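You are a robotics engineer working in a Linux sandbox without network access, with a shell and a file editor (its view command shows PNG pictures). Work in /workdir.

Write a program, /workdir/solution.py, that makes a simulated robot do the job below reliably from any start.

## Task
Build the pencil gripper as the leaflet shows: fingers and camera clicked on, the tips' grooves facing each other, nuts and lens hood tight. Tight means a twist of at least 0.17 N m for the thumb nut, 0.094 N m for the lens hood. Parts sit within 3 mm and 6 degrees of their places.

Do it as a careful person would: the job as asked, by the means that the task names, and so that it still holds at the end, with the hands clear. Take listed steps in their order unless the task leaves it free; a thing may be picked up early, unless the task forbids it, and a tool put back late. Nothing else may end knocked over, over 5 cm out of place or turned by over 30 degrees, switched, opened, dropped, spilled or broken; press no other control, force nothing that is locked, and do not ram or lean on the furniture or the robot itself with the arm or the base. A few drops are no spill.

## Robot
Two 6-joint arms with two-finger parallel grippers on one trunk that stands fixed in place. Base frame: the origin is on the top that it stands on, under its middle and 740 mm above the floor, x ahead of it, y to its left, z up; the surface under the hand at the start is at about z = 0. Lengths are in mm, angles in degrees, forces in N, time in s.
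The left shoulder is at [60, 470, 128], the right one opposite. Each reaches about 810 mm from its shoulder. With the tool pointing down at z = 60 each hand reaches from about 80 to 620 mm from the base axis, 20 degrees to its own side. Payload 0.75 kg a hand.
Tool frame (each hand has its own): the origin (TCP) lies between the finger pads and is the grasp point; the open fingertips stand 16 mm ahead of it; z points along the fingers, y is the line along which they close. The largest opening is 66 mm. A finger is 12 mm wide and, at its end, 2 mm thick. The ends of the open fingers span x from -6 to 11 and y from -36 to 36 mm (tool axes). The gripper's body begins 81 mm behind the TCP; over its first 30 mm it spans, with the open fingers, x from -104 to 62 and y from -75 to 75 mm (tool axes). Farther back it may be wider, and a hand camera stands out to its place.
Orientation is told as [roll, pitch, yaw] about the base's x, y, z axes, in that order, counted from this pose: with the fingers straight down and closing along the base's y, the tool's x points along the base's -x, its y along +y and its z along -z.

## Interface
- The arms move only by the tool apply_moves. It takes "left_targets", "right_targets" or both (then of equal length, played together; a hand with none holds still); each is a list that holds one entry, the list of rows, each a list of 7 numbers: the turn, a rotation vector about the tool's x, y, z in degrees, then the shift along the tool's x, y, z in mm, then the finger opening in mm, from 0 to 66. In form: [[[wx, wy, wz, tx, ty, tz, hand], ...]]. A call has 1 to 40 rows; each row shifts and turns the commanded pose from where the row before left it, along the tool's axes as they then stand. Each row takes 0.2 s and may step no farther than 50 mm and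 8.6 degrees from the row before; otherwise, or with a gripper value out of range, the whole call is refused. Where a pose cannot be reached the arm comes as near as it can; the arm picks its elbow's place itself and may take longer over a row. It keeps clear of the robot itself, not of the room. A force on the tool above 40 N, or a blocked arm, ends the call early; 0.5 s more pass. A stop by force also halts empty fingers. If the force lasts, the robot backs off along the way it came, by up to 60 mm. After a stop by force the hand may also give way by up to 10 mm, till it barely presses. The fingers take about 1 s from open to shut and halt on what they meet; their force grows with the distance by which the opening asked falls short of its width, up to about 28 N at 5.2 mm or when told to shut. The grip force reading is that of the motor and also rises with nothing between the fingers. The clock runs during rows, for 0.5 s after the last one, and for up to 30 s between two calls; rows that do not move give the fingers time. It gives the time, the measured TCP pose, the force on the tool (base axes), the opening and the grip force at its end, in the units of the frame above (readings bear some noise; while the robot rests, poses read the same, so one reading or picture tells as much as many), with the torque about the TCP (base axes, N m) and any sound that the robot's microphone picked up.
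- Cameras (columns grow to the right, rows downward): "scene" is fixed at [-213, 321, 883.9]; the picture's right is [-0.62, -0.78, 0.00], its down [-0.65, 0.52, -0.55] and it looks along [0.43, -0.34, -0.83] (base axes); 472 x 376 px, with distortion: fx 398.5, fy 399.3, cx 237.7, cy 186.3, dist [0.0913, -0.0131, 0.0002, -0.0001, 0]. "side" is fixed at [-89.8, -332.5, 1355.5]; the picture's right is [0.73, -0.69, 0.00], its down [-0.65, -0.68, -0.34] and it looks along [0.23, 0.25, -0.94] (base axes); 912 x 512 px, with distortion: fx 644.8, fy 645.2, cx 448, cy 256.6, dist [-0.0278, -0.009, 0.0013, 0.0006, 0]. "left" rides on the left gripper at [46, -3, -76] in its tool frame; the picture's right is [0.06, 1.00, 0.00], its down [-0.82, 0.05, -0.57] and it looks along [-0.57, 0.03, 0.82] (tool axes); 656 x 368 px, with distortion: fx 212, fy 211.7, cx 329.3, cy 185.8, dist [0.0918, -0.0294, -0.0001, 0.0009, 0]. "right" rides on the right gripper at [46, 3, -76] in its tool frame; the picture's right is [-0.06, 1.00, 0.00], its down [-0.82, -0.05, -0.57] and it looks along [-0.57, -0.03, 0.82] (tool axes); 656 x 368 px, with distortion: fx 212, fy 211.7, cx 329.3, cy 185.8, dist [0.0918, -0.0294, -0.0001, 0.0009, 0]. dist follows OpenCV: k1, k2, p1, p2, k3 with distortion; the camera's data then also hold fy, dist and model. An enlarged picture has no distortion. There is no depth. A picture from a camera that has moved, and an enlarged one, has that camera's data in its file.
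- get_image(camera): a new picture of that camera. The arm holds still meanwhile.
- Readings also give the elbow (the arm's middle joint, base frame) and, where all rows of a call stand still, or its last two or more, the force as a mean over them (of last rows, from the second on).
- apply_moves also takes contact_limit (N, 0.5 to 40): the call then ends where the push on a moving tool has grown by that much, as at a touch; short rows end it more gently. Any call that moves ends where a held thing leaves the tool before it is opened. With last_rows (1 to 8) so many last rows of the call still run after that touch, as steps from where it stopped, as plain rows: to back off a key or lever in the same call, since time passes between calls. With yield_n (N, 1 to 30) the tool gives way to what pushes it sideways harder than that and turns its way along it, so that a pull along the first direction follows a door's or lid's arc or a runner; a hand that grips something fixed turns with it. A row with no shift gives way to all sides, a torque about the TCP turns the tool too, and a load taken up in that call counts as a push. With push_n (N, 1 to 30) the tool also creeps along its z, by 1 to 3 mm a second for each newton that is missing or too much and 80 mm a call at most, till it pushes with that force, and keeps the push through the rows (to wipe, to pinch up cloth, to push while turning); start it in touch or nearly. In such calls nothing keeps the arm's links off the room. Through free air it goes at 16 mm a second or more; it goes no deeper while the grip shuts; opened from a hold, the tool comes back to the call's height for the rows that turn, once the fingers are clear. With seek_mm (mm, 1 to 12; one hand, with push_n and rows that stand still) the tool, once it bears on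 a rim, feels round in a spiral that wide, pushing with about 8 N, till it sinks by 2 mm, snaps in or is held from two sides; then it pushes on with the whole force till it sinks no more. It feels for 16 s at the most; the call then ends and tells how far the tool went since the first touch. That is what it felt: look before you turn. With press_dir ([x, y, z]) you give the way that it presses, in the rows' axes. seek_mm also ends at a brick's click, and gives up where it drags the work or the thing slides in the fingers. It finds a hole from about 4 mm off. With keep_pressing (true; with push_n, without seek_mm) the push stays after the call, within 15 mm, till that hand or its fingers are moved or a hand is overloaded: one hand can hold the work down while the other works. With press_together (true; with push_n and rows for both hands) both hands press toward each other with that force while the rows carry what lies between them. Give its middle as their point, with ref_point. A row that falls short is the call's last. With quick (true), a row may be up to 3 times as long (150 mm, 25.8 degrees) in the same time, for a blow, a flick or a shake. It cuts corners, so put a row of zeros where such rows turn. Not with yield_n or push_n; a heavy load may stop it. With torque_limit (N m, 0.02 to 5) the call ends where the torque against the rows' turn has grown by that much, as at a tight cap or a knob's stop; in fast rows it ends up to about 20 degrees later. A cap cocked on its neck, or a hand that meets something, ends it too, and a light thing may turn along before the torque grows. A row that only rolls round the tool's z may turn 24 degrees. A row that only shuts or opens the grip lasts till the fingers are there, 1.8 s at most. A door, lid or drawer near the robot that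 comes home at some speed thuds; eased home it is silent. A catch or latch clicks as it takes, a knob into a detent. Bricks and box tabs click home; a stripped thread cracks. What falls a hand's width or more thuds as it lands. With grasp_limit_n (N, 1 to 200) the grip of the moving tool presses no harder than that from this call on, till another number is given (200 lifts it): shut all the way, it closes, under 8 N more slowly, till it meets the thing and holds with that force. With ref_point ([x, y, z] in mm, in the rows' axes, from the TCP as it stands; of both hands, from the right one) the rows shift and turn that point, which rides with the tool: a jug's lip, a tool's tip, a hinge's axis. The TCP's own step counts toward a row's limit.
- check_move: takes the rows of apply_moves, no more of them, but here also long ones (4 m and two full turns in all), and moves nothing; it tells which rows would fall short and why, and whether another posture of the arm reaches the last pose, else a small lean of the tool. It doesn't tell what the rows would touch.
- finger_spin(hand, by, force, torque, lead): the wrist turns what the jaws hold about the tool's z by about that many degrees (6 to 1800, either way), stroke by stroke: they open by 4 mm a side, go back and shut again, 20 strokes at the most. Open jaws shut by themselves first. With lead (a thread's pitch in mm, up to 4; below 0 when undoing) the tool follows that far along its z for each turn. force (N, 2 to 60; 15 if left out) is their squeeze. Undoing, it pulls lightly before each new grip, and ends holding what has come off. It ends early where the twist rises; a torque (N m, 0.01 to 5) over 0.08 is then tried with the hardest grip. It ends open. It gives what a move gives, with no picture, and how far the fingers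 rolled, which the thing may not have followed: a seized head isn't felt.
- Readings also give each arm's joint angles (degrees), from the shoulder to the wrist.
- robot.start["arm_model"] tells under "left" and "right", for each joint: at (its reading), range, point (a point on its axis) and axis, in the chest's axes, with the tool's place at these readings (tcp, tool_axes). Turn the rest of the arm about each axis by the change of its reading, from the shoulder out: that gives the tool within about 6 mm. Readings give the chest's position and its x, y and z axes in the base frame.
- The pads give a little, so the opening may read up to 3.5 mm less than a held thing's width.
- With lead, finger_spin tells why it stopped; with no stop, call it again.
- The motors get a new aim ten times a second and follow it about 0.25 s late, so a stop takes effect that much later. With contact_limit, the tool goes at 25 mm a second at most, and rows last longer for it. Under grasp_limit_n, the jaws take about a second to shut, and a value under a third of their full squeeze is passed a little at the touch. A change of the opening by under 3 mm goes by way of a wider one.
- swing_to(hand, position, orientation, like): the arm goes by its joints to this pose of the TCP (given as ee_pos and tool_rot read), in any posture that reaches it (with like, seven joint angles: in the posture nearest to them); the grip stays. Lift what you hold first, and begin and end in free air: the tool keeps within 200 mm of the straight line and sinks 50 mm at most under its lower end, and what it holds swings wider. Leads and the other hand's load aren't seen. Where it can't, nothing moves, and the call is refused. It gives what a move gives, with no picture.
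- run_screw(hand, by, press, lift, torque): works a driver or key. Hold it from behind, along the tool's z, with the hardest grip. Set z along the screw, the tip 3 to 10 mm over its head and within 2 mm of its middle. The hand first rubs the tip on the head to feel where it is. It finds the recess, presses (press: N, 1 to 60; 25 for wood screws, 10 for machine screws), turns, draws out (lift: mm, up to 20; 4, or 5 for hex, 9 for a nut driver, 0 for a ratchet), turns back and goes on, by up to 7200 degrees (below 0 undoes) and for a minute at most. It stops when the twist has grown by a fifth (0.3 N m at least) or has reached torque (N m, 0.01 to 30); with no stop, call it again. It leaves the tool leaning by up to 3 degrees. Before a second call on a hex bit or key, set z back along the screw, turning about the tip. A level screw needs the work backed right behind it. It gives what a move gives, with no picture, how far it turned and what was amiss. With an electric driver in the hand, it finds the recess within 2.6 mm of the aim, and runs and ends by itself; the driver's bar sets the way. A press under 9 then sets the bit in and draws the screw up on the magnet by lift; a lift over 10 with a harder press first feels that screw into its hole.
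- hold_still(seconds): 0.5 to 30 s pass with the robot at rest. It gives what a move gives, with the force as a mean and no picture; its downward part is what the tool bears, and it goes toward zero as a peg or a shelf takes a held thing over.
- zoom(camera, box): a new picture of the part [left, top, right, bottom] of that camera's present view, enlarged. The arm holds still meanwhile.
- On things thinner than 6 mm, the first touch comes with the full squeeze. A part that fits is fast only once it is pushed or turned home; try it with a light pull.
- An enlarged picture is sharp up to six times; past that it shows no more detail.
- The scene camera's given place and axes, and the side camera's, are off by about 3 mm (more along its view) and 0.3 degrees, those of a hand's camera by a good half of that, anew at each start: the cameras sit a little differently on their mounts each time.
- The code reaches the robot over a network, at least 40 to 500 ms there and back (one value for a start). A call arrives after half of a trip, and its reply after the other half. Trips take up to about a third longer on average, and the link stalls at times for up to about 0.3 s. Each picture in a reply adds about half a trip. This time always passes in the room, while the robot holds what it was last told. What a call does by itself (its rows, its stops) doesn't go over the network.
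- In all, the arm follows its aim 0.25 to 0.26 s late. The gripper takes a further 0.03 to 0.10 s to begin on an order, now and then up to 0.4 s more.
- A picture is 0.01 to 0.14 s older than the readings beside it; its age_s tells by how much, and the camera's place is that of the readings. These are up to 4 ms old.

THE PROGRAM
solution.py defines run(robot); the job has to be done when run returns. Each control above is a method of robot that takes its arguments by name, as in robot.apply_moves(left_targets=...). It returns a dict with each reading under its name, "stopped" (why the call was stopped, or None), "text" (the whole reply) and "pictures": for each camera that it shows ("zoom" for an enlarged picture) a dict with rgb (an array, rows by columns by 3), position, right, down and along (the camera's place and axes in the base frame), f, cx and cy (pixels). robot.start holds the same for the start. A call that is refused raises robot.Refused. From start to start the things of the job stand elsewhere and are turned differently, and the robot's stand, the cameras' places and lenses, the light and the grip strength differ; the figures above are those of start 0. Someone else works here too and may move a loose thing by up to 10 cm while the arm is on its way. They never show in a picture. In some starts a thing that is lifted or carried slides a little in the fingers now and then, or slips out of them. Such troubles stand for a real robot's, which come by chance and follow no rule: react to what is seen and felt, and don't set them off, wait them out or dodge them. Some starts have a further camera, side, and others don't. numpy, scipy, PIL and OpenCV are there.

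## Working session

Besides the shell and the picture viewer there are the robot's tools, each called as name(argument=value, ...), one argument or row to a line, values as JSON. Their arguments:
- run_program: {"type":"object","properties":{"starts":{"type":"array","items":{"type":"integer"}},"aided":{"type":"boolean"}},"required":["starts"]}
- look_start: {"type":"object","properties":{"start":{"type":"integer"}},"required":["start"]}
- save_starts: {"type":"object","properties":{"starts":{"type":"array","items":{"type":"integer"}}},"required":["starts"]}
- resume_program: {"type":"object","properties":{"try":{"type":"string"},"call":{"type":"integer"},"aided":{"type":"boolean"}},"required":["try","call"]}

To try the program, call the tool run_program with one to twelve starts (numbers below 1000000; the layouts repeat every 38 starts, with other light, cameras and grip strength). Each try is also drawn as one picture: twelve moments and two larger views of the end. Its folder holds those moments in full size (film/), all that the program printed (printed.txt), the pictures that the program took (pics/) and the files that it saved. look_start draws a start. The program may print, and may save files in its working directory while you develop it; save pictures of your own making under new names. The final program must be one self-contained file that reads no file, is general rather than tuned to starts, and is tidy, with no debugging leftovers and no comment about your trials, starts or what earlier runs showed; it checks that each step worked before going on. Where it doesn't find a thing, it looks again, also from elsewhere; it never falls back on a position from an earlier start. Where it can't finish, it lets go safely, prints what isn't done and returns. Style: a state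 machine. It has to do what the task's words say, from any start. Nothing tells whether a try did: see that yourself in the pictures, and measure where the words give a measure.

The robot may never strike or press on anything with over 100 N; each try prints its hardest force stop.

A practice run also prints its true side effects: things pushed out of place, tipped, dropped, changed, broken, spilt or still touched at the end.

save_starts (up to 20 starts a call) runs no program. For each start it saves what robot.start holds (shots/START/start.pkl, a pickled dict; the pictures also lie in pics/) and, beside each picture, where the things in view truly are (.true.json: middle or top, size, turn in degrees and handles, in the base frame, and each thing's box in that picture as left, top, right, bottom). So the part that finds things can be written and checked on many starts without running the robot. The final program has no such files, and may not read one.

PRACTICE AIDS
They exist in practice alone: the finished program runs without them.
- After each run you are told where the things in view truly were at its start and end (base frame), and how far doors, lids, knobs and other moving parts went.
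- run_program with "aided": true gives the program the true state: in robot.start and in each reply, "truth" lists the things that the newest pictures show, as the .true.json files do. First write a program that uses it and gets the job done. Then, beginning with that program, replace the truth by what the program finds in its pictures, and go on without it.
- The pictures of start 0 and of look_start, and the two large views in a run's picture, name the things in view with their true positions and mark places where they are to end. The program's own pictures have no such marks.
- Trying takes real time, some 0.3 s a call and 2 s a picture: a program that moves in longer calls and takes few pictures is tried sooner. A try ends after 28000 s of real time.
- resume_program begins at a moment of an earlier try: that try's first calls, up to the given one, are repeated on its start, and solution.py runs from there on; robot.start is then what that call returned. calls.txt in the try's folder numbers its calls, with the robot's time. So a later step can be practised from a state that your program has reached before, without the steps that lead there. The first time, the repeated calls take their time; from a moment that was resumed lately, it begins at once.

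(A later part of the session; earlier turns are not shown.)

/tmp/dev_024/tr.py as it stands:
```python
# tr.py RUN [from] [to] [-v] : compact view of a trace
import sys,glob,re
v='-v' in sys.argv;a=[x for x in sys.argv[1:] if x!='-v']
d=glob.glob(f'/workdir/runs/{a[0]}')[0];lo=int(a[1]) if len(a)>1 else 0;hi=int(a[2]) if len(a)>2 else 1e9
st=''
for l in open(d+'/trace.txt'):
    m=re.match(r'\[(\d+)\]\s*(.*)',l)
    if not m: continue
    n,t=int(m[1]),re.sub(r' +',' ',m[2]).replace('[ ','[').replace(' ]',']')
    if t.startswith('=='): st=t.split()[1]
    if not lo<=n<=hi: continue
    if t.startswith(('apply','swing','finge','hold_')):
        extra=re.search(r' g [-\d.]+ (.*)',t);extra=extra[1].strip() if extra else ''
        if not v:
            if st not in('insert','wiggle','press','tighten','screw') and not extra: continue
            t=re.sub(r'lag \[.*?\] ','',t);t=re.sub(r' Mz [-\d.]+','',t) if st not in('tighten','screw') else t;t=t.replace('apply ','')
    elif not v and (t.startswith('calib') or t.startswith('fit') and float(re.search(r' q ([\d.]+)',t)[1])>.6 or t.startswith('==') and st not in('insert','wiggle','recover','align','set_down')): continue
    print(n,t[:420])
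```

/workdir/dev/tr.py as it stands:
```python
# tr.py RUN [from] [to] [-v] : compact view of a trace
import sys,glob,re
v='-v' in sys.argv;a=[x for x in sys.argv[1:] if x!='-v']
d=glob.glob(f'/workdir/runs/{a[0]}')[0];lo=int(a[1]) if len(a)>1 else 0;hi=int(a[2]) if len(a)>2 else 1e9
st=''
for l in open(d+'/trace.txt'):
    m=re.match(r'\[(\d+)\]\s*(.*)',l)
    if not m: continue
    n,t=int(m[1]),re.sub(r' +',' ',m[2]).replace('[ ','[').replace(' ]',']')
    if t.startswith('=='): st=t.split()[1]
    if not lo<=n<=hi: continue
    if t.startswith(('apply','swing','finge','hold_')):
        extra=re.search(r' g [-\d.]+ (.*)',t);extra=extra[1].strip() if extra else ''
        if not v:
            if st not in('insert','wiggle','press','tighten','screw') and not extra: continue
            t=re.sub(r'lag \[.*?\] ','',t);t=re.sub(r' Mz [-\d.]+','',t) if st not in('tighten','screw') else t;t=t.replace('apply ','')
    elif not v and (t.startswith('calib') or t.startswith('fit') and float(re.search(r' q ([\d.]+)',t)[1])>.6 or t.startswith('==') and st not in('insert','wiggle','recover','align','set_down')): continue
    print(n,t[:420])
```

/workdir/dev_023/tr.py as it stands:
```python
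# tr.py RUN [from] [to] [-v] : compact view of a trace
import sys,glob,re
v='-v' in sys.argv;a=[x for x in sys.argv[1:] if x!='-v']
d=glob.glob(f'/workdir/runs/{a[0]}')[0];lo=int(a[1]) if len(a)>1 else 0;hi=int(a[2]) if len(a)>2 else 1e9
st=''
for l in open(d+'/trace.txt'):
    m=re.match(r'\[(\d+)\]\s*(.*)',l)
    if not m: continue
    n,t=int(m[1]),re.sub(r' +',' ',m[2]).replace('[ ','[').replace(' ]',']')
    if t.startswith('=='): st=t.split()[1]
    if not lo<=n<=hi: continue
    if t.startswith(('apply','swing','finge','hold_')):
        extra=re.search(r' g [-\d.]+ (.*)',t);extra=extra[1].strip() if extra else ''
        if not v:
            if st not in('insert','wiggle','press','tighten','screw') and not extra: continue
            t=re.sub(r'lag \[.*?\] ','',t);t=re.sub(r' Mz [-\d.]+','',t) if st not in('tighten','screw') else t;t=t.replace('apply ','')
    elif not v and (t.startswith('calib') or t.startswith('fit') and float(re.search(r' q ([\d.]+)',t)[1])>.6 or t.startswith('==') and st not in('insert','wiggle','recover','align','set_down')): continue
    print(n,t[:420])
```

```bash
cd /workdir/dev; python tr.py 025_start17 184 215 -v | cut -c1-210 | head -60; echo ----; python tr.py 025_start25 88 135 -v | cut -c1-210 | head -70
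```

```text
184 apply l 6 [265.9 56.6 52.9] lag [0.01 -0.12 0.32 0.59 -0.49 -0.4] F [1.1 -1.5 3.5] h 35.1 Mz -0.12 w 55.0 g 27.6 
185 apply l 6 [266.4 55.9 46.4] lag [-0. 0.15 0.4 0.64 -0.52 -0.73] F [1. -0.6 6.2] h 28.6 Mz -0.09 w 55.0 g 28.1 
185 == press 2 cpu 106
185 part vs seat [-0.1 -0.85 0.63 -0.14 -0.04 0.36] in hand [0.14 0.15 -0.1 0.91 0.29 -0.06]
186 apply l 5 [266.3 55.9 45.5] lag [0.01 0.47 0.46 0.68 -0.76 -0.8] F [0.6 2.8 15.1] h 27.8 Mz -0.25 w 55.0 g 28.0 
186 == release 2 cpu 106
186 part vs seat [-0.2 -0.85 -0.17 -0.19 0.09 0.35] in hand [0.14 0.15 -0.1 0.91 0.29 -0.06]
187 apply l 1 [265.8 56.1 45.5] lag [0.04 -1.14 -0.07 -0.12 -0.39 0.17] F [2. -4.5 -0.5] h 27.8 Mz 0.0 w 55.0 g 27.9 
188 apply l 3 [265.7 56.4 45.2] lag [0.04 -1.12 -0.17 -0.12 -0.29 0.17] F [3.7 -5.7 -0.1] h 27.4 Mz -0.01 w 61.9 g 0.2 
189 apply l 9 [265.7 58.3 89.4] lag [0.09 -2.17 -0.67 0.08 -0.14 0.04] F [0.2 0.3 -6.] Mz 0.05 w 61.9 g 0.0 
189 == verify 2 cpu 106
190 apply l 3 [265.7 58. 90.6] lag [0.08 -2.12 -0.49 0.08 -0.37 0.03] F [-0.2 0.4 -5.4] Mz 0.0 w 66.0 g 0.1 
191 fit left base q 0.76 n 2148 f 339 moved [-0.2 0.19 -0.64 -0.12 0.16 0.1] 
191 proof 0.87
191 fit left light ring q 0.90 n 1970 f 339 moved [0.26 -0.22 0.59 0.08 0.55 0.33] 
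191 MOUNTED light ring [0.23 -0.19 0.46 0.08 0.52 0.32] base [265.61 47.54 -0.] -90.29
191 calib left [-1.2 -0.36 -0.05 5.17 0.43 3.08] [-0.72 2.82 0.18 0.03 0.05 0.1] [1.29 1.05 -1.81 -0.07 0.09 -0.06] [0.04 0.12 0.01 0. 0.02 0.03]
191 == choose 3 cpu 106
191 == approach 3 cpu 106
191 plan left motor shell [120. 139. 0.] tilt 0 cost 0.5 lean 0 w 56.0 open 66.0 64 yaw -15 
192 apply l 26 [122.8 137.7 69.5] lag [0.31 -0.37 -0.38 -0.26 -0.02 -0.09] F [-0.8 7.7 -0.6] Mz 0.01 w 66.0 g 0.0 
193 fit left motor shell q 0.78 n 2129 f 341 moved [0.53 -0.55 0.15 -0.14 -0.01 0.18] 
194 == grasp 3 cpu 108
194 plan left motor shell [119. 139. 0.] tilt 0 cost 0.0 lean 0 w 56.0 open 66.0 64 yaw -15 
195 apply l 4 [121.3 139.6 64.4] lag [0.1 -0.11 -0.1 -0.16 -0.17 -0.] F [1. -2.4 3.] Mz 0.03 w 66.0 g 0.0 
196 apply l 8 [122.7 138.2 31.5] lag [-0.03 0.27 0.3 -0.03 -0.76 -0.06] F [0.2 -1. 3.4] Mz 0.02 w 66.0 g 0.1 
197 apply l 3 [122.1 137.7 27.5] lag [0.13 0.26 -0.13 -0.11 -0.49 0.34] F [-1.1 2.2 2.3] Mz -0.04 w 66.0 g 0.0 
198 apply l 3 [121.9 138.9 26.1] lag [0.07 0.12 -0.16 -0.3 -0.44 0.12] F [-0.9 4.5 0.8] Mz -0.01 w 66.0 g 0.0 
199 apply l 1 [121.8 139.4 26.1] lag [0.07 -1.06 -0.15 -0.09 -0.36 0.3] F [-0.3 -2.6 -3.7] Mz -0.05 w 66.0 g 0.0 
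200 apply l 3 [121.8 140.1 26.3] lag [0.09 -1.03 -0.15 -0.09 -0.55 0.51] F [0.1 -3.8 -0.6] Mz 0.05 w 55.2 g 27.8 
201 apply l 5 [121.8 140.6 49.2] lag [0.08 -2.05 -0.52 -0.08 -0.16 0.36] F [-0.3 -0.5 -6.9] h 23.0 Mz -0.04 w 55.2 g 27.9 
201 == review 3 cpu 108
202 fit left motor shell q 0.74 n 1760 f 212 moved [0.11 -0.15 -0.02 -0.48 0.48 -0.1] 
202 == carry 3 cpu 108
203 apply l 22 [266. 45.9 144.6] lag [-0.1 -0.56 -0.13 -0.07 -0.5 -0.1] F [-3.2 6.7 -1.4] h 118.4 Mz 0.01 w 55.2 g 28.3 
204 fit left motor shell q 0.75 n 1745 f 212 moved [0.06 -0.3 0. -0.25 -0.53 0.01] 
204 fit left base q 0.72 n 589 f 212 moved [0.46 -0.26 0.25 -0.13 -0.07 -0.09] 
204 fit left light ring q 0.88 n 592 f 212 moved [0.26 -0.26 -0.5 0.26 -0.21 -0.07] 
204 == align 3 cpu 109
205 apply l 6 [264.7 44.5 123.2] lag [0.06 -0.55 0.51 -0.18 -0.73 0.11] F [1.5 -1.6 3.] h 97.0 Mz -0.02 w 55.2 g 27.6 
206 apply l 3 [265.2 45.6 122.4] lag [-0.17 -1.16 -0.14 0.02 -0.37 -0.] F [-2.2 4.1 -2.] h 96.2 Mz -0.09 w 55.2 g 27.9 
207 apply l 3 [266.4 45. 122.5] lag [0.05 -2.38 -0.04 -0.06 -0.48 0.09] F [4.1 -8.4 -0.5] h 96.3 Mz 0.05 w 55.2 g 27.5 
208 apply l 3 [266. 45.5 122.6] lag [0.04 -2.41 -0.09 0.21 -0.02 0.11] F [4.2 -8.8 -1.2] h 96.4 Mz -0.03 w 55.2 g 27.7 
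209 fit left motor shell q 0.75 n 1745 f 212 moved [-0.11 -0.33 0. -0.33 -0. 0.01] 
209 fit left base q 0.70 n 578 f 212 moved [0.18 -0.11 -0.12 -0.02 0.01 0.03] 
209 fit left light ring q 0.82 n 669 f 212 moved [-0.09 -0.12 -0.19 0.07 -0.03 -0.08] 
210 apply l 3 [265.3 45.1 122.9] lag [0.07 -2.45 -0.07 -0.05 -0.57 0.12] F [3.2 -7.4 -0.8] h 96.7 Mz 0.01 w 55.2 g 27.4 
211 apply l 3 [266.3 44.4 123.2] lag [0.03 -2.48 -0.04 -0.09 -0.31 -0.01] F [5.9 -11.7 0.3] h 97.0 Mz 0.01 w 55.2 g 27.8 
212 apply l 3 [265.6 45.6 123.3] lag [0.04 -1.19 -0.11 -0.03 -0.09 0.03] F [2. -4.3 0.2] h 97.1 Mz 0.01 w 55.2 g 28.2 
213 apply l 3 [265.5 45.6 123.4] lag [0.05 -1.24 -0.03 -0.05 -0.64 0.19] F [-1. 1.4 -1.8] h 97.2 Mz -0.01 w 55.2 g 27.9 
214 apply l 3 [266.5 43.8 123.2] lag [0.06 -1.27 -0.03 -0.04 -0.11 0.14] F [2.1 -4.2 0.3] h 97.0 Mz -0.04 w 55.2 g 27.6 
215 apply l 3 [265.8 45.3 123.2] lag [0.03 -1.24 -0.06 -0. -0.02 0.13] F [1.6 -4.3 0.4] h 97.0 Mz -0.05 w 55.2 g 27.4 
----
88 == grasp 1 cpu 76
88 plan left motor [62. 280. -0.] tilt 0 cost 0.8 lean 8 w 29.8 open 43.8 37.8 yaw -100 
89 apply l 5 [61.6 275.5 70.9] lag [0.04 -0.02 0.25 -0.12 -0.35 0.1] F [-0.8 -1.5 3.7] Mz 0.07 w 43.9 g 0.1 
90 apply l 8 [61.7 274.9 33.] lag [0.07 0.09 0.16 0. -0.09 0.17] F [0.8 -2. 4.5] Mz 0.02 w 43.9 g 0.0 
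91 apply l 3 [60.7 276. 30.6] lag [-0.04 0.13 -0.36 0.07 -0.37 0.13] F [0.6 3.4 2.4] Mz 0.04 w 43.9 g 0.0 
92 apply l 1 [60.7 275.7 30.5] lag [0.07 -1.08 -0.27 -0.03 -0.04 -0.04] F [0.9 -0.2 -4.7] Mz 0.04 w 43.9 g 0.1 
93 apply l 3 [60.8 275.5 30.9] lag [0.08 -1.01 -0.24 -0.02 -0.07 -0.04] F [0.2 -2.5 -1.2] Mz 0.03 w 29.2 g 33.4 
94 apply l 5 [60. 273.4 56.5] lag [-0.01 -1.39 -0.52 0.1 -0.11 -0.22] F [0.5 0.3 -7.3] h 25.5 Mz -0.04 w 29.2 g 33.7 
94 == review 1 cpu 77
95 fit left motor q 0.71 n 1254 f 406 moved [3.07 0.51 -1.31 0.38 -1.97 0.03] 
95 == carry 1 cpu 77
96 apply l 23 [326.1 93.6 79.9] lag [-0.09 -0.55 0.24 -0.03 -0.5 0.39] F [0.6 -1.4 2.] h 49.2 Mz -0.02 w 29.2 g 32.9 
97 LOOSE fit motor [-2.78 -0.49 2.61 -0.7 1.96 -0.06]
97 fit left motor q 0.70 n 692 f 212 moved [-2.78 -0.49 2.61 -0.7 1.96 -0.06] 
97 fit left base q 0.81 n 1530 f 212 moved [-0.33 -0.36 0.15 -0.12 0.11 -0.04] 
97 == align 1 cpu 77
98 apply l 5 [325. 90.6 62.4] lag [-0.17 -2.48 0.19 0.21 -0.33 -0.07] F [6.3 -9.4 -1.3] h 33.9 Mz 0.03 w 29.2 g 32.5 
99 apply l 3 [326.7 90. 62.6] lag [-0.02 -2.54 -0.26 -0.17 -0.31 -0.08] F [3.5 -6. -2.7] h 34.2 Mz 0.07 w 29.2 g 32.6 
100 apply l 3 [326.9 89.9 63.4] lag [0.01 -2.62 -0.22 0.04 -0.13 -0.07] F [3.3 -5. -4.2] h 34.9 Mz 0.05 w 29.2 g 33.0 
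101 apply l 3 [326.9 90. 65.7] lag [-0. -2.43 -0.28 0.05 0.02 -0.01] F [4. -6.2 -3.5] h 37.2 Mz -0.04 w 29.2 g 33.2 
102 LOOSE fit motor [5.72 0.24 31. 0.52 -177.64 0.42]
102 fit left motor q 0.64 n 1095 f 434 moved [-14.23 0.4 14.43 1.23 62.36 -0.3] 
102 fit left base q 0.77 n 2502 f 434 moved [-0.04 0.31 0. 0.15 0.16 0.12] 
103 apply l 21 [90.5 56.9 45.8] lag [14.25 1.12 20.39 60.3 -31.4 80.] F [-2.3 13.6 -1.1] h 47.4 Mz -0.02 w 29.2 g 32.5 
104 apply l 16 [90.4 56.9 45.8] lag [-34.6 20.24 26.49 -114.89 12.34 -112.09] F [-2.8 11.9 -0.2] h 47.4 Mz 0.01 w 29.2 g 32.9 
105 apply l 3 [91.4 57. 44.2] lag [-34.82 19.99 26.89 -114.41 12.05 -111.6] F [-1.7 8.9 0.] h 45.8 Mz 0.06 w 29.2 g 33.3 
106 apply l 3 [88.3 56.5 43.1] lag [-34.78 19.08 28.3 -115.36 12.83 -111.6] F [-0.9 8.7 0.5] h 44.7 Mz -0.03 w 29.2 g 33.4 
107 apply l 3 [93.9 56.4 43.5] lag [-34.97 19.96 27.53 -112.83 10.99 -110.07] F [-3.7 11.9 3.7] h 45.2 Mz 0.05 w 29.2 g 32.9 
108 apply l 3 [77.7 52.7 46.7] lag [-34.65 17.43 31.89 -118.53 14.29 -112.63] F [0.7 9.6 7.7] h 48.3 Mz 0.04 w 29.2 g 33.1 
109 apply l 4 [132.2 61.2 30.5] lag [-34.24 22.86 21.48 -99.17 7.67 -101.76] F [1.3 -11.4 1.2] h 32.3 Mz 0.06 w 29.2 g 33.2 
110 apply l 6 [70.8 42.5 35.3] lag [-33.24 8.29 43.64 -118.48 38.48 -121.29] F [11. 0.8 4.1] h 36.9 Mz -0.05 w 29.2 g 33.5 
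111 apply l 6 [104. 56.1 40.2] lag [-34.61 16.5 32.02 -105.96 8.24 -103.94] F [0.6 -2.8 -3.3] h 41.9 Mz 0.02 w 29.2 g 33.4 
112 apply l 5 [67.4 45.9 36.2] lag [-34.75 14.31 32.9 -121.52 25.32 -112.92] F [11.1 -7.9 -2.2] h 37.7 Mz -0.04 w 29.2 g 33.5 
113 LOOSE fit motor [4.1 0.39 3.62 -1.03 -6.59 0.07]
113 fit left motor q 0.80 n 1206 f 497 moved [4.1 0.39 3.62 -1.03 -6.59 0.07] 
113 fit left base q 0.00 n 0 f 497 moved [0. 0. 0. 0. 0. 0.] 
114 apply l 6 [79.3 43.7 49.8] lag [-34.06 18.01 36.75 -117.26 6.1 -96.2] F [-3.4 15.5 -0.2] h 51.8 Mz 0.07 w 29.2 g 33.0 
115 apply l 3 [76.9 38.6 30.3] lag [-35.76 14.55 40.65 -110.5 10.19 -89.52] F [4.6 -3.6 5.6] h 32.1 Mz 0.08 w 29.2 g 33.0 
116 apply l 3 [76.3 39.2 30.3] lag [-37.27 10.99 43.35 -111.55 14.13 -93.85] F [10.6 -17.2 12.4] h 32.1 Mz 0.14 w 29.2 g 33.3 
117 apply l 3 [76.6 40.9 30.2] lag [-37.62 13.02 39.77 -111.92 14.37 -93.23] F [4.9 -16.7 11.1] h 31.9 Mz 0.22 w 29.2 g 32.8 
118 apply l 3 [73.6 43.7 34.6] lag [-37.08 13.64 38.59 -115.64 15.27 -96.69] F [2. 1.2 -0.4] h 36.5 Mz 0.07 w 29.2 g 33.3 
119 apply l 3 [78.1 41. 46.4] lag [-35.77 14.32 40.83 -116.94 10.1 -98.16] F [-3.4 14.7 -0.9] h 48.3 Mz 0.07 w 29.2 g 33.5 
120 apply l 4 [77.9 32.6 31.8] lag [-35.92 8.01 51.99 -109.38 6.09 -93.13] F [-1.5 16.3 0.2] h 33.5 Mz 0.04 w 29.2 g 33.6 
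121 apply l 4 [76.9 31.5 30.6] lag [-39.2 1.37 61.18 -100.79 2.73 -78.83] F [5.2 -4.5 23.] h 32.2 Mz 0.08 w 29.2 g 33.2 
122 apply l 3 [78.7 34. 30.6] lag [-40.06 6.66 50.91 -101.75 9.39 -79.01] F [4.5 -13.9 21.5] h 32.1 Mz 0.04 w 29.2 g 32.8 
123 apply l 4 [62.4 47. 50.2] lag [-37.86 7.52 47.51 -118.35 10.59 -91.99] F [-1.6 13.7 -1.] h 52.4 Mz 0.04 w 29.2 g 33.0 
124 fit left motor q 0.78 n 1284 f 530 moved [-0.14 -0.09 0.36 -0.04 -0.09 0.08] 
124 fit left base q 0.00 n 0 f 530 moved [0. 0. 0. 0. 0. 0.] 
125 apply l 5 [63.2 46.7 50.3] lag [-33.97 21.04 31.27 -119.57 1.98 -92.09] F [-3. 11. -0.5] h 52.2 Mz 0.11 w 29.2 g 32.7 
126 apply l 3 [62.4 46.5 50.9] lag [-33.89 20.55 32.14 -119.85 2.3 -91.87] F [0. 4.3 -1.] h 52.9 Mz 0.06 w 29.2 g 32.9 
127 apply l 3 [62.4 46.3 50.9] lag [-33.9 20.79 31.81 -119.69 1.84 -91.91] F [-2.2 12.5 -1.] h 52.9 Mz 0.09 w 29.2 g 33.0 
128 apply l 3 [62.5 46.1 51.1] lag [-33.97 20.71 32. -119.47 1.65 -91.56] F [-2.2 13. -1.] h 53.1 Mz 0.02 w 29.2 g 33.5 
129 apply l 3 [62.5 45. 51.5] lag [-34.02 20.44 32.66 -119.36 1.56 -91.45] F [-2.1 13.9 -0.3] h 53.5 Mz 0.05 w 29.2 g 33.0 
130 apply l 3 [63. 45.2 50.7] lag [-34.23 19.92 33.48 -118.2 1.22 -90.83] F [1.6 2.4 2.7] h 52.6 Mz -0.03 w 29.2 g 33.0 
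131 apply l 3 [63.4 46.4 46.3] lag [-34.5 20.13 32.02 -118.09 2.6 -90.2] F [6. -11.2 5.5] h 48.3 Mz -0.03 w 29.2 g 33.8 
132 apply l 3 [60.8 48. 50.9] lag [-33.95 19.93 32.13 -121.64 3.72 -93.9] F [4.5 10.6 -2.6] h 52.9 Mz 0.18 w 29.2 g 32.7 
133 apply l 3 [71.4 44.1 51.8] lag [-33.52 22.85 29.69 -117.99 0.78 -91.75] F [-3.2 13.9 -0.4] h 53.7 Mz 0.11 w 29.2 g 33.0 
134 apply l 3 [61.1 43.2 53.3] lag [-33.91 16.49 39.51 -119.1 3.62 -91.09] F [7.9 10.8 1.7] h 55.2 Mz 0.2 w 29.2 g 33.3 
135 fit left motor q 0.78 n 1284 f 531 moved [-0.06 0.05 0. 0.01 -0.02 0.06] 
135 fit left base q 0.00 n 0 f 531 moved [0. 0. 0. 0. 0. 0.] 
```

```bash
cd /workdir; wc -l dev/p_*.py dev/x_*.py; ls runs | tail -30
```

```text
   270 dev/p_arm.py
   262 dev/p_find.py
    66 dev/p_frames.py
   407 dev/p_geom.py
   644 dev/p_job.py
   188 dev/p_parts.py
   287 dev/p_plan.py
   274 dev/p_sight.py
   135 dev/x_debug.py
    18 dev/x_drop.py
    34 dev/x_e1.py
    27 dev/x_e2.py
    29 dev/x_grip.py
    14 dev/x_grip2.py
    10 dev/x_plan.py
    23 dev/x_rec.py
    28 dev/x_steps.py
    29 dev/x_t1.py
    21 dev/x_t2.py
  2766 total
022_start8
022_start9
023_start1
023_start10
023_start11
023_start12
023_start2
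023_start3
023_start4
023_start5
023_start6
023_start7
023_start8
023_start9
024_start13
024_start14
024_start15
024_start16
025_start17
025_start18
025_start19
025_start20
025_start21
025_start22
025_start23
025_start24
025_start25
025_start26
025_start27
025_start28
```

```bash
cd /workdir/dev; cat p_arm.py
```

```text
from p_frames import *

# ---------------------------------------------------------------- arms

ELBOW, FOREARM, HAND = np.array([59.55, 0, 300]), 300.0, 199.85
UPPER, CRANK = norm(ELBOW), np.arctan2(ELBOW[0], ELBOW[2])
JOINT_RANGE = np.array([[-170, -100, 12, -170, 14, -171], [170, 68, 172, 170, 123, 171]])
JOINT_LAG = np.array([[-0.15, -2.2, -0.7, -0.3, -0.35, -0.25], [0.15, -0.2, 0.15, 0.3, 0.3, 0.25]])
LAG_RANGE = np.array([0.15, 0.9, 0.6, 0.25, 0.3, 0.25])
JOINT_SCATTER = np.array([0.08, 0.17, 0.25, 0.15, 0.15, 0.15])
WIDEST = 66.0


def linkage(sign, joints):
    """The tool's pose from the shoulder, and the twist of each joint."""
    q = np.asarray(joints) * DEG
    waist = rot((0, 0, sign * q[0]))
    elbow, forearm = waist @ rot((0, q[1], 0)) @ ELBOW, waist @ rot((0, q[1] + q[2], 0))
    wrist, rolled = elbow + FOREARM * forearm[:, 2], forearm @ rot((0, 0, sign * q[3]))
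    tool = rolled @ rot((0, q[4], 0)) @ rot((0, 0, sign * q[5]))
    axes = np.array([(0, 0, sign), waist[:, 1], waist[:, 1], sign * forearm[:, 2], rolled[:, 1], sign * tool[:, 2]])
    points = np.array([np.zeros(3), np.zeros(3), elbow, wrist, wrist, wrist])
    return pose(wrist + HAND * tool[:, 2], tool), np.c_[np.cross(points, axes), axes].T


def solve_joints(sign, T):
    """The joints that bring the tool from the shoulder to a pose, or to each of many; NaN beyond the arm's length."""
    wrist = T[..., :3, 3] - HAND * T[..., :3, 2]
    span, bearing = norm(wrist), np.arctan2(wrist[..., 1], wrist[..., 0])
    span = np.where((span > 20) & (span < UPPER + FOREARM), span, np.nan)
    lift = np.arctan2(norm(wrist[..., :2]), wrist[..., 2]) - np.arccos((UPPER ** 2 + span ** 2 - FOREARM ** 2) / (2 * UPPER * span))
    bend = np.arccos((span ** 2 - UPPER ** 2 - FOREARM ** 2) / (2 * UPPER * FOREARM))
    (cb, cp), (sb, sp) = np.cos([bearing, lift + bend]), np.sin([bearing, lift + bend])
    forearm = np.array([(cb * cp, sb * cp, -sp), (-sb, cb, 0 * cb), (cb * sp, sb * sp, cp)])
    M = np.einsum('ij...,...jk->ik...', forearm, T[..., :3, :3])
    return np.stack([sign * bearing, lift - CRANK, bend + CRANK, sign * np.arctan2(M[1, 2], M[0, 2]),
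                     np.arccos(np.clip(M[2, 2], -1, 1)), sign * np.arctan2(M[2, 1], -M[2, 0])], -1) / DEG


class Links(Frame):
    """The tool from the shoulder. Its errors are the offsets of the joints' readings."""

    def __init__(self, estimate, parent, sign):
        self.sign, self.read, self.offsets = sign, np.zeros(6), np.zeros(6)
        super().__init__(estimate, parent, np.eye(4), np.diag(np.array([1.2, 1.0, 1.0, 2.0, 2.0, 4.0]) * DEG) ** 2)

    def own_motion(self):
        return adjoint(self.parent.pose()) @ self.twists

    def correct(self, twist):
        self.offsets = self.offsets + twist / DEG
        self.local, self.twists = linkage(self.sign, self.read + self.offsets)


class Arm:
    """Moves one arm to true poses, making up for the errors of its readings and the friction of its joints."""

    def __init__(self, link, estimate, side):
        self.link, self.estimate, self.side = link, estimate, side
        self.sign = 1 if side == 'right' else -1
        self.shoulder = at(60, -470 * self.sign, 128.2)
        self.stand = Frame(estimate, None, self.shoulder, spread(2.5, 0.35))
        self.links = Links(estimate, self.stand, self.sign)
        self.tool = Frame(estimate, self.links, np.eye(4), spread(0.25, 0.07))
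        self.lag, self.opening = JOINT_LAG.copy(), WIDEST
        self.update(link.robot.start)
        self.command = self.read_pose(self.joints + self.lag.mean(0))
        mount = inv(self.read_pose(self.joints)) @ Picture(link.robot.start['pictures'][side]).read
        self.mount, self.camera = mount, Frame(estimate, self.tool, mount, spread([1.3, 1.3, 2.5], 0.15))
        self.last_look, self.unsure = self.tool.pose(), True

    def read_pose(self, joints):
        return self.shoulder @ linkage(self.sign, joints)[0]

    def update(self, reply):
        """Takes the readings; the pose read sharpens the rounded joint angles."""
        q = np.delete(reply[self.side + '_joint angles'], 2)
        turn = Rotation.from_euler('xyz', reply[self.side + '_tool_rot'], degrees=True).as_matrix()
        T, twists = linkage(self.sign, q)
        scale = 1 / np.r_[[0.1] * 3, [0.05 * DEG] * 3]
        J = scale[:, None] * (adjoint(inv(T)) @ twists) * DEG
        miss = scale * twist_between(self.shoulder @ T, pose(reply[self.side + '_ee_pos'], turn) @ DOWN)
        self.joints = self.links.read = q + np.linalg.solve(J.T @ J + np.eye(6) / 0.035 ** 2, J.T @ miss)
        self.links.correct(np.zeros(6))
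        self.width = reply[self.side + '_gripper_width']
        self.force = np.array(reply.get(self.side + '_mean force', reply[self.side + '_contact_force']))
        self.twist = reply[self.side + '_wrist_torque'][2]

    def age(self):
        """What a look taught about the play of the arm holds only near the pose of that look."""
        moved = twist_between(self.last_look, self.tool.pose())
        kept = np.exp(-norm(moved[:3]) / 150 - norm(moved[3:]) / (60 * DEG))
        slot, cov = self.tool.slot, self.estimate.cov
        self.tool.local = twisted(np.eye(4), kept * twist_between(np.eye(4), self.tool.local))
        cov[slot] *= kept
        cov[:, slot] *= kept
        self.tool.loosen((1 - kept ** 2) * spread(0.25, 0.07))
        self.links.loosen(np.eye(6) * (0.01 * DEG) ** 2)
        self.last_look = self.tool.pose()

    def pose(self):
        return self.tool.pose()

    def solve(self, T):
        return wrap(solve_joints(self.sign, inv(self.stand.local) @ T @ inv(self.tool.local)) - self.links.offsets)

    def joints_for(self, T):
        q = self.solve(T)
        return q if (q > JOINT_RANGE[0]).all() and (q < JOINT_RANGE[1]).all() else None

    def pose_at(self, joints):
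        return self.stand.local @ linkage(self.sign, joints + self.links.offsets)[0] @ self.tool.local

    def play(self, commands, opening=None, rest=1, **limits):
        """Commands these joint angles row by row."""
        self.opening = self.opening if opening is None else float(np.clip(opening, 0, WIDEST))
        rows = []
        for q in commands:
            goal = self.read_pose(q)
            whole = twist_between(self.command, goal)
            for left in range(int(max(norm(whole[:3]) / 48, norm(whole[3:]) / (8.3 * DEG))) + 1, 0, -1):
                step = twist_between(self.command, goal) / left
                self.command = twisted(self.command, step)
                rows.append([*map(float, step[3:] / DEG), *map(float, step[:3]), self.opening])
        return self.send(rows, rest, **limits)

    def roll(self, to, pace, **limits):
        """Turns the last joint to this angle, by so many degrees a row; the others keep their command."""
        angle = float(to - self.joints[5]) * self.sign
        count = int(abs(angle) / pace) + 1
        self.command = self.command @ at(yaw=angle)
        return self.send([[0.0, 0.0, angle / count, 0.0, 0.0, 0.0, self.opening]] * count, 1, **limits)

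    def send(self, rows, rest, **limits):
        rows = rows + [[0.0] * 6 + [self.opening]] * rest
        for first in range(0, len(rows), 40):
            reply = self.link.call('apply_moves', **{self.side + '_targets': [rows[first:first + 40]]}, **limits)
            if reply['stopped']:
                self.command, self.unsure = self.read_pose(self.joints), True
                return False
        return True

    def follow(self, path, opening=None, rest=1, free=True, **limits):
        """Leads the joints along the path, each commanded ahead by its lag in the way that it turns.
        In free air it learns the lag of the joints that turn to the end."""
        before, lead, commands = self.joints, self.lag.mean(0), []
        closing = path[-1] - ([before] + path)[max(0, len(path) - 3)]
        for q in path:
            turning = abs(q - before) > 0.04
            lead = np.where(turning, np.where(q > before, self.lag[1], self.lag[0]), lead)
            before = np.where(turning, q, before)
            commands.append(q + lead)
        done = self.play(commands, opening, rest, **limits)
        if done and free and rest:
            self.learn_lag(path[-1], closing * (abs(closing) > 0.3))
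        return done

    def learn_lag(self, goal, ways):
        self.lag[(ways > 0).astype(int), range(6)] += 0.35 * np.clip(goal - self.joints, -0.6, 0.6) * (ways != 0)
        self.lag = np.clip(self.lag, JOINT_LAG - LAG_RANGE, JOINT_LAG + LAG_RANGE)

    def paced(self, leg, pace):
        """Rows along a leg of joint angles, eased at both ends."""
        leg = np.array(leg)
        shifts = norm(np.diff([self.pose_at(q)[:3, 3] for q in leg], axis=0))
        along = np.r_[0, np.cumsum(np.maximum(shifts / pace, abs(np.diff(leg, axis=0)).max(1) / 6) + 1e-9)]
        t = np.linspace(0, 1, int(1.3 * along[-1]) + 2)[1:]
        t = (t - 0.6 * np.sin(2 * np.pi * t) / (2 * np.pi)) * along[-1]
        return list(np.array([np.interp(t, along, column) for column in leg.T]).T)

    def glide(self, legs, pace, **how):
        return self.follow([q for leg in legs for q in self.paced(leg, pace)], **how)

    def move(self, goal, pace, **how):
        """A short, straight move."""
        here = self.pose()
        whole = twist_between(here, goal)
        leg = [self.joints_for(twisted(here, t * whole)) for t in np.linspace(0, 1, int(norm(whole[:3]) / 8) + 2)[1:]]
        if any(q is None for q in leg):
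            raise Trouble('a pose is out of reach')
        return self.glide([[self.joints] + leg], pace, **how)

    def nudge(self, steps, free=True):
        """Turns some joints by these small steps while the others rest."""
        goal = self.joints + steps
        lead = np.where(steps == 0, self.lag.mean(0), np.where(steps > 0, self.lag[1], self.lag[0]))
        done = self.play([goal + lead], rest=2)
        if done and free:
            self.learn_lag(goal, steps)
        return done

    def dip(self, depth):
        """Lowers the tool by the shoulder alone, which keeps it best in line."""
        return self.nudge(np.eye(6)[1] * depth / -self.slopes(self.pose()[:3, 3])[2, 1], free=False)

    def miss(self, goal, point):
        """How far the tool is from the goal at a point of the goal, in the base axes."""
        now = self.pose()
        held = carry(inv(goal), point)
        return np.r_[point - carry(now, held), Rotation.from_matrix(goal[:3, :3] @ now[:3, :3].T).as_rotvec() / DEG]

    def slopes(self, point):
        """How the point and the tool move for a degree of each joint."""
        J = adjoint(pose(-point)) @ self.links.own_motion()
        return np.r_[J[:3] * DEG, J[3:]]

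    def offset(self, goal, point, tolerance, above):
        """How far, in tolerances, the tool is from where a dip of above mm would bring it to the goal,
        and how a degree of each joint changes that."""
        miss, J = self.miss(goal, point), self.slopes(carry(self.pose() @ inv(goal), point))
        after_dip = np.eye(6) - np.outer(J[:, 1] / J[2, 1] * (1, 1, 0, 1, 1, 1), np.eye(6)[2])
        return (after_dip @ miss + (0, 0, above, 0, 0, 0)) / tolerance, after_dip @ J / tolerance[:, None]

    def settle(self, goal, point, tolerance, above=0.0, tries=10, free=True):
        """Nudges as few joints as will do till the tool is within the tolerance (x, y, z, and degrees about them)."""
        for attempt in range(tries):
            miss, J = self.offset(goal, point, np.array(tolerance), above)
            if max(norm(miss[:2]), abs(miss[2:]).max()) < 1 + 0.6 * attempt / tries:
                return attempt
            options = []
            for choice in range(1, 64):
                used = (choice >> np.arange(6)) % 2
                A = J * used
                steps = np.linalg.solve(A.T @ A + 0.05 * np.eye(6), A.T @ miss) * used
                left = miss - A @ steps
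                options.append((norm(left[:2]) ** 2 + 0.6 * (left[2:] ** 4).sum() + 0.15 * ((A * JOINT_SCATTER) ** 2).sum(), steps))
            if not self.nudge(min(options, key=lambda option: option[0])[1], free):
                raise Trouble('a move was stopped')
        return tries

    def grip(self, opening, **limits):
        """Opens or shuts the fingers while the joints rest."""
        self.play([self.joints + self.lag.mean(0)], rest=0)
        return self.play([], opening, rest=3, **limits)

    def reaches(self, T):
        """Whether the robot itself lets the tool go from here to T."""
        step = twist_between(self.command, self.read_pose(self.joints_for(T)))
        reply = self.link.call('check_move', **{self.side + '_targets': [[[*map(float, step[3:] / DEG), *map(float, step[:3]), self.opening]]]})
        return self.side + ' hand would fall short' not in reply

    def resync(self):
        """After a stop or a spin the commanded pose is unknown; a swing in free air sets it anew."""
        T = self.read_pose(self.joints + self.lag.mean(0))
        angles = Rotation.from_matrix((T @ DOWN)[:3, :3]).as_euler('xyz', degrees=True)
        try:
            self.link.call('swing_to', hand=self.side, position=T[:3, 3].tolist(), orientation=angles.tolist(),
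                           like=np.insert(self.joints, 2, 0).tolist())
            self.command, self.unsure = T, False
        except self.link.robot.Refused:
            pass


class Trouble(Exception):
    """A step that went wrong."""


class Link:
    """Passes calls to the robot and its readings to the arms."""

    def __init__(self, robot):
        self.robot, self.arms, self.clicks = robot, [], 0

    def call(self, name, **arguments):
        reply = getattr(self.robot, name)(**arguments)
        for arm in self.arms:
            if arm.side + '_joint angles' in reply:
                arm.update(reply)
        self.clicks += 'snap' in reply['text'] or 'click' in reply['text']
        return reply
```

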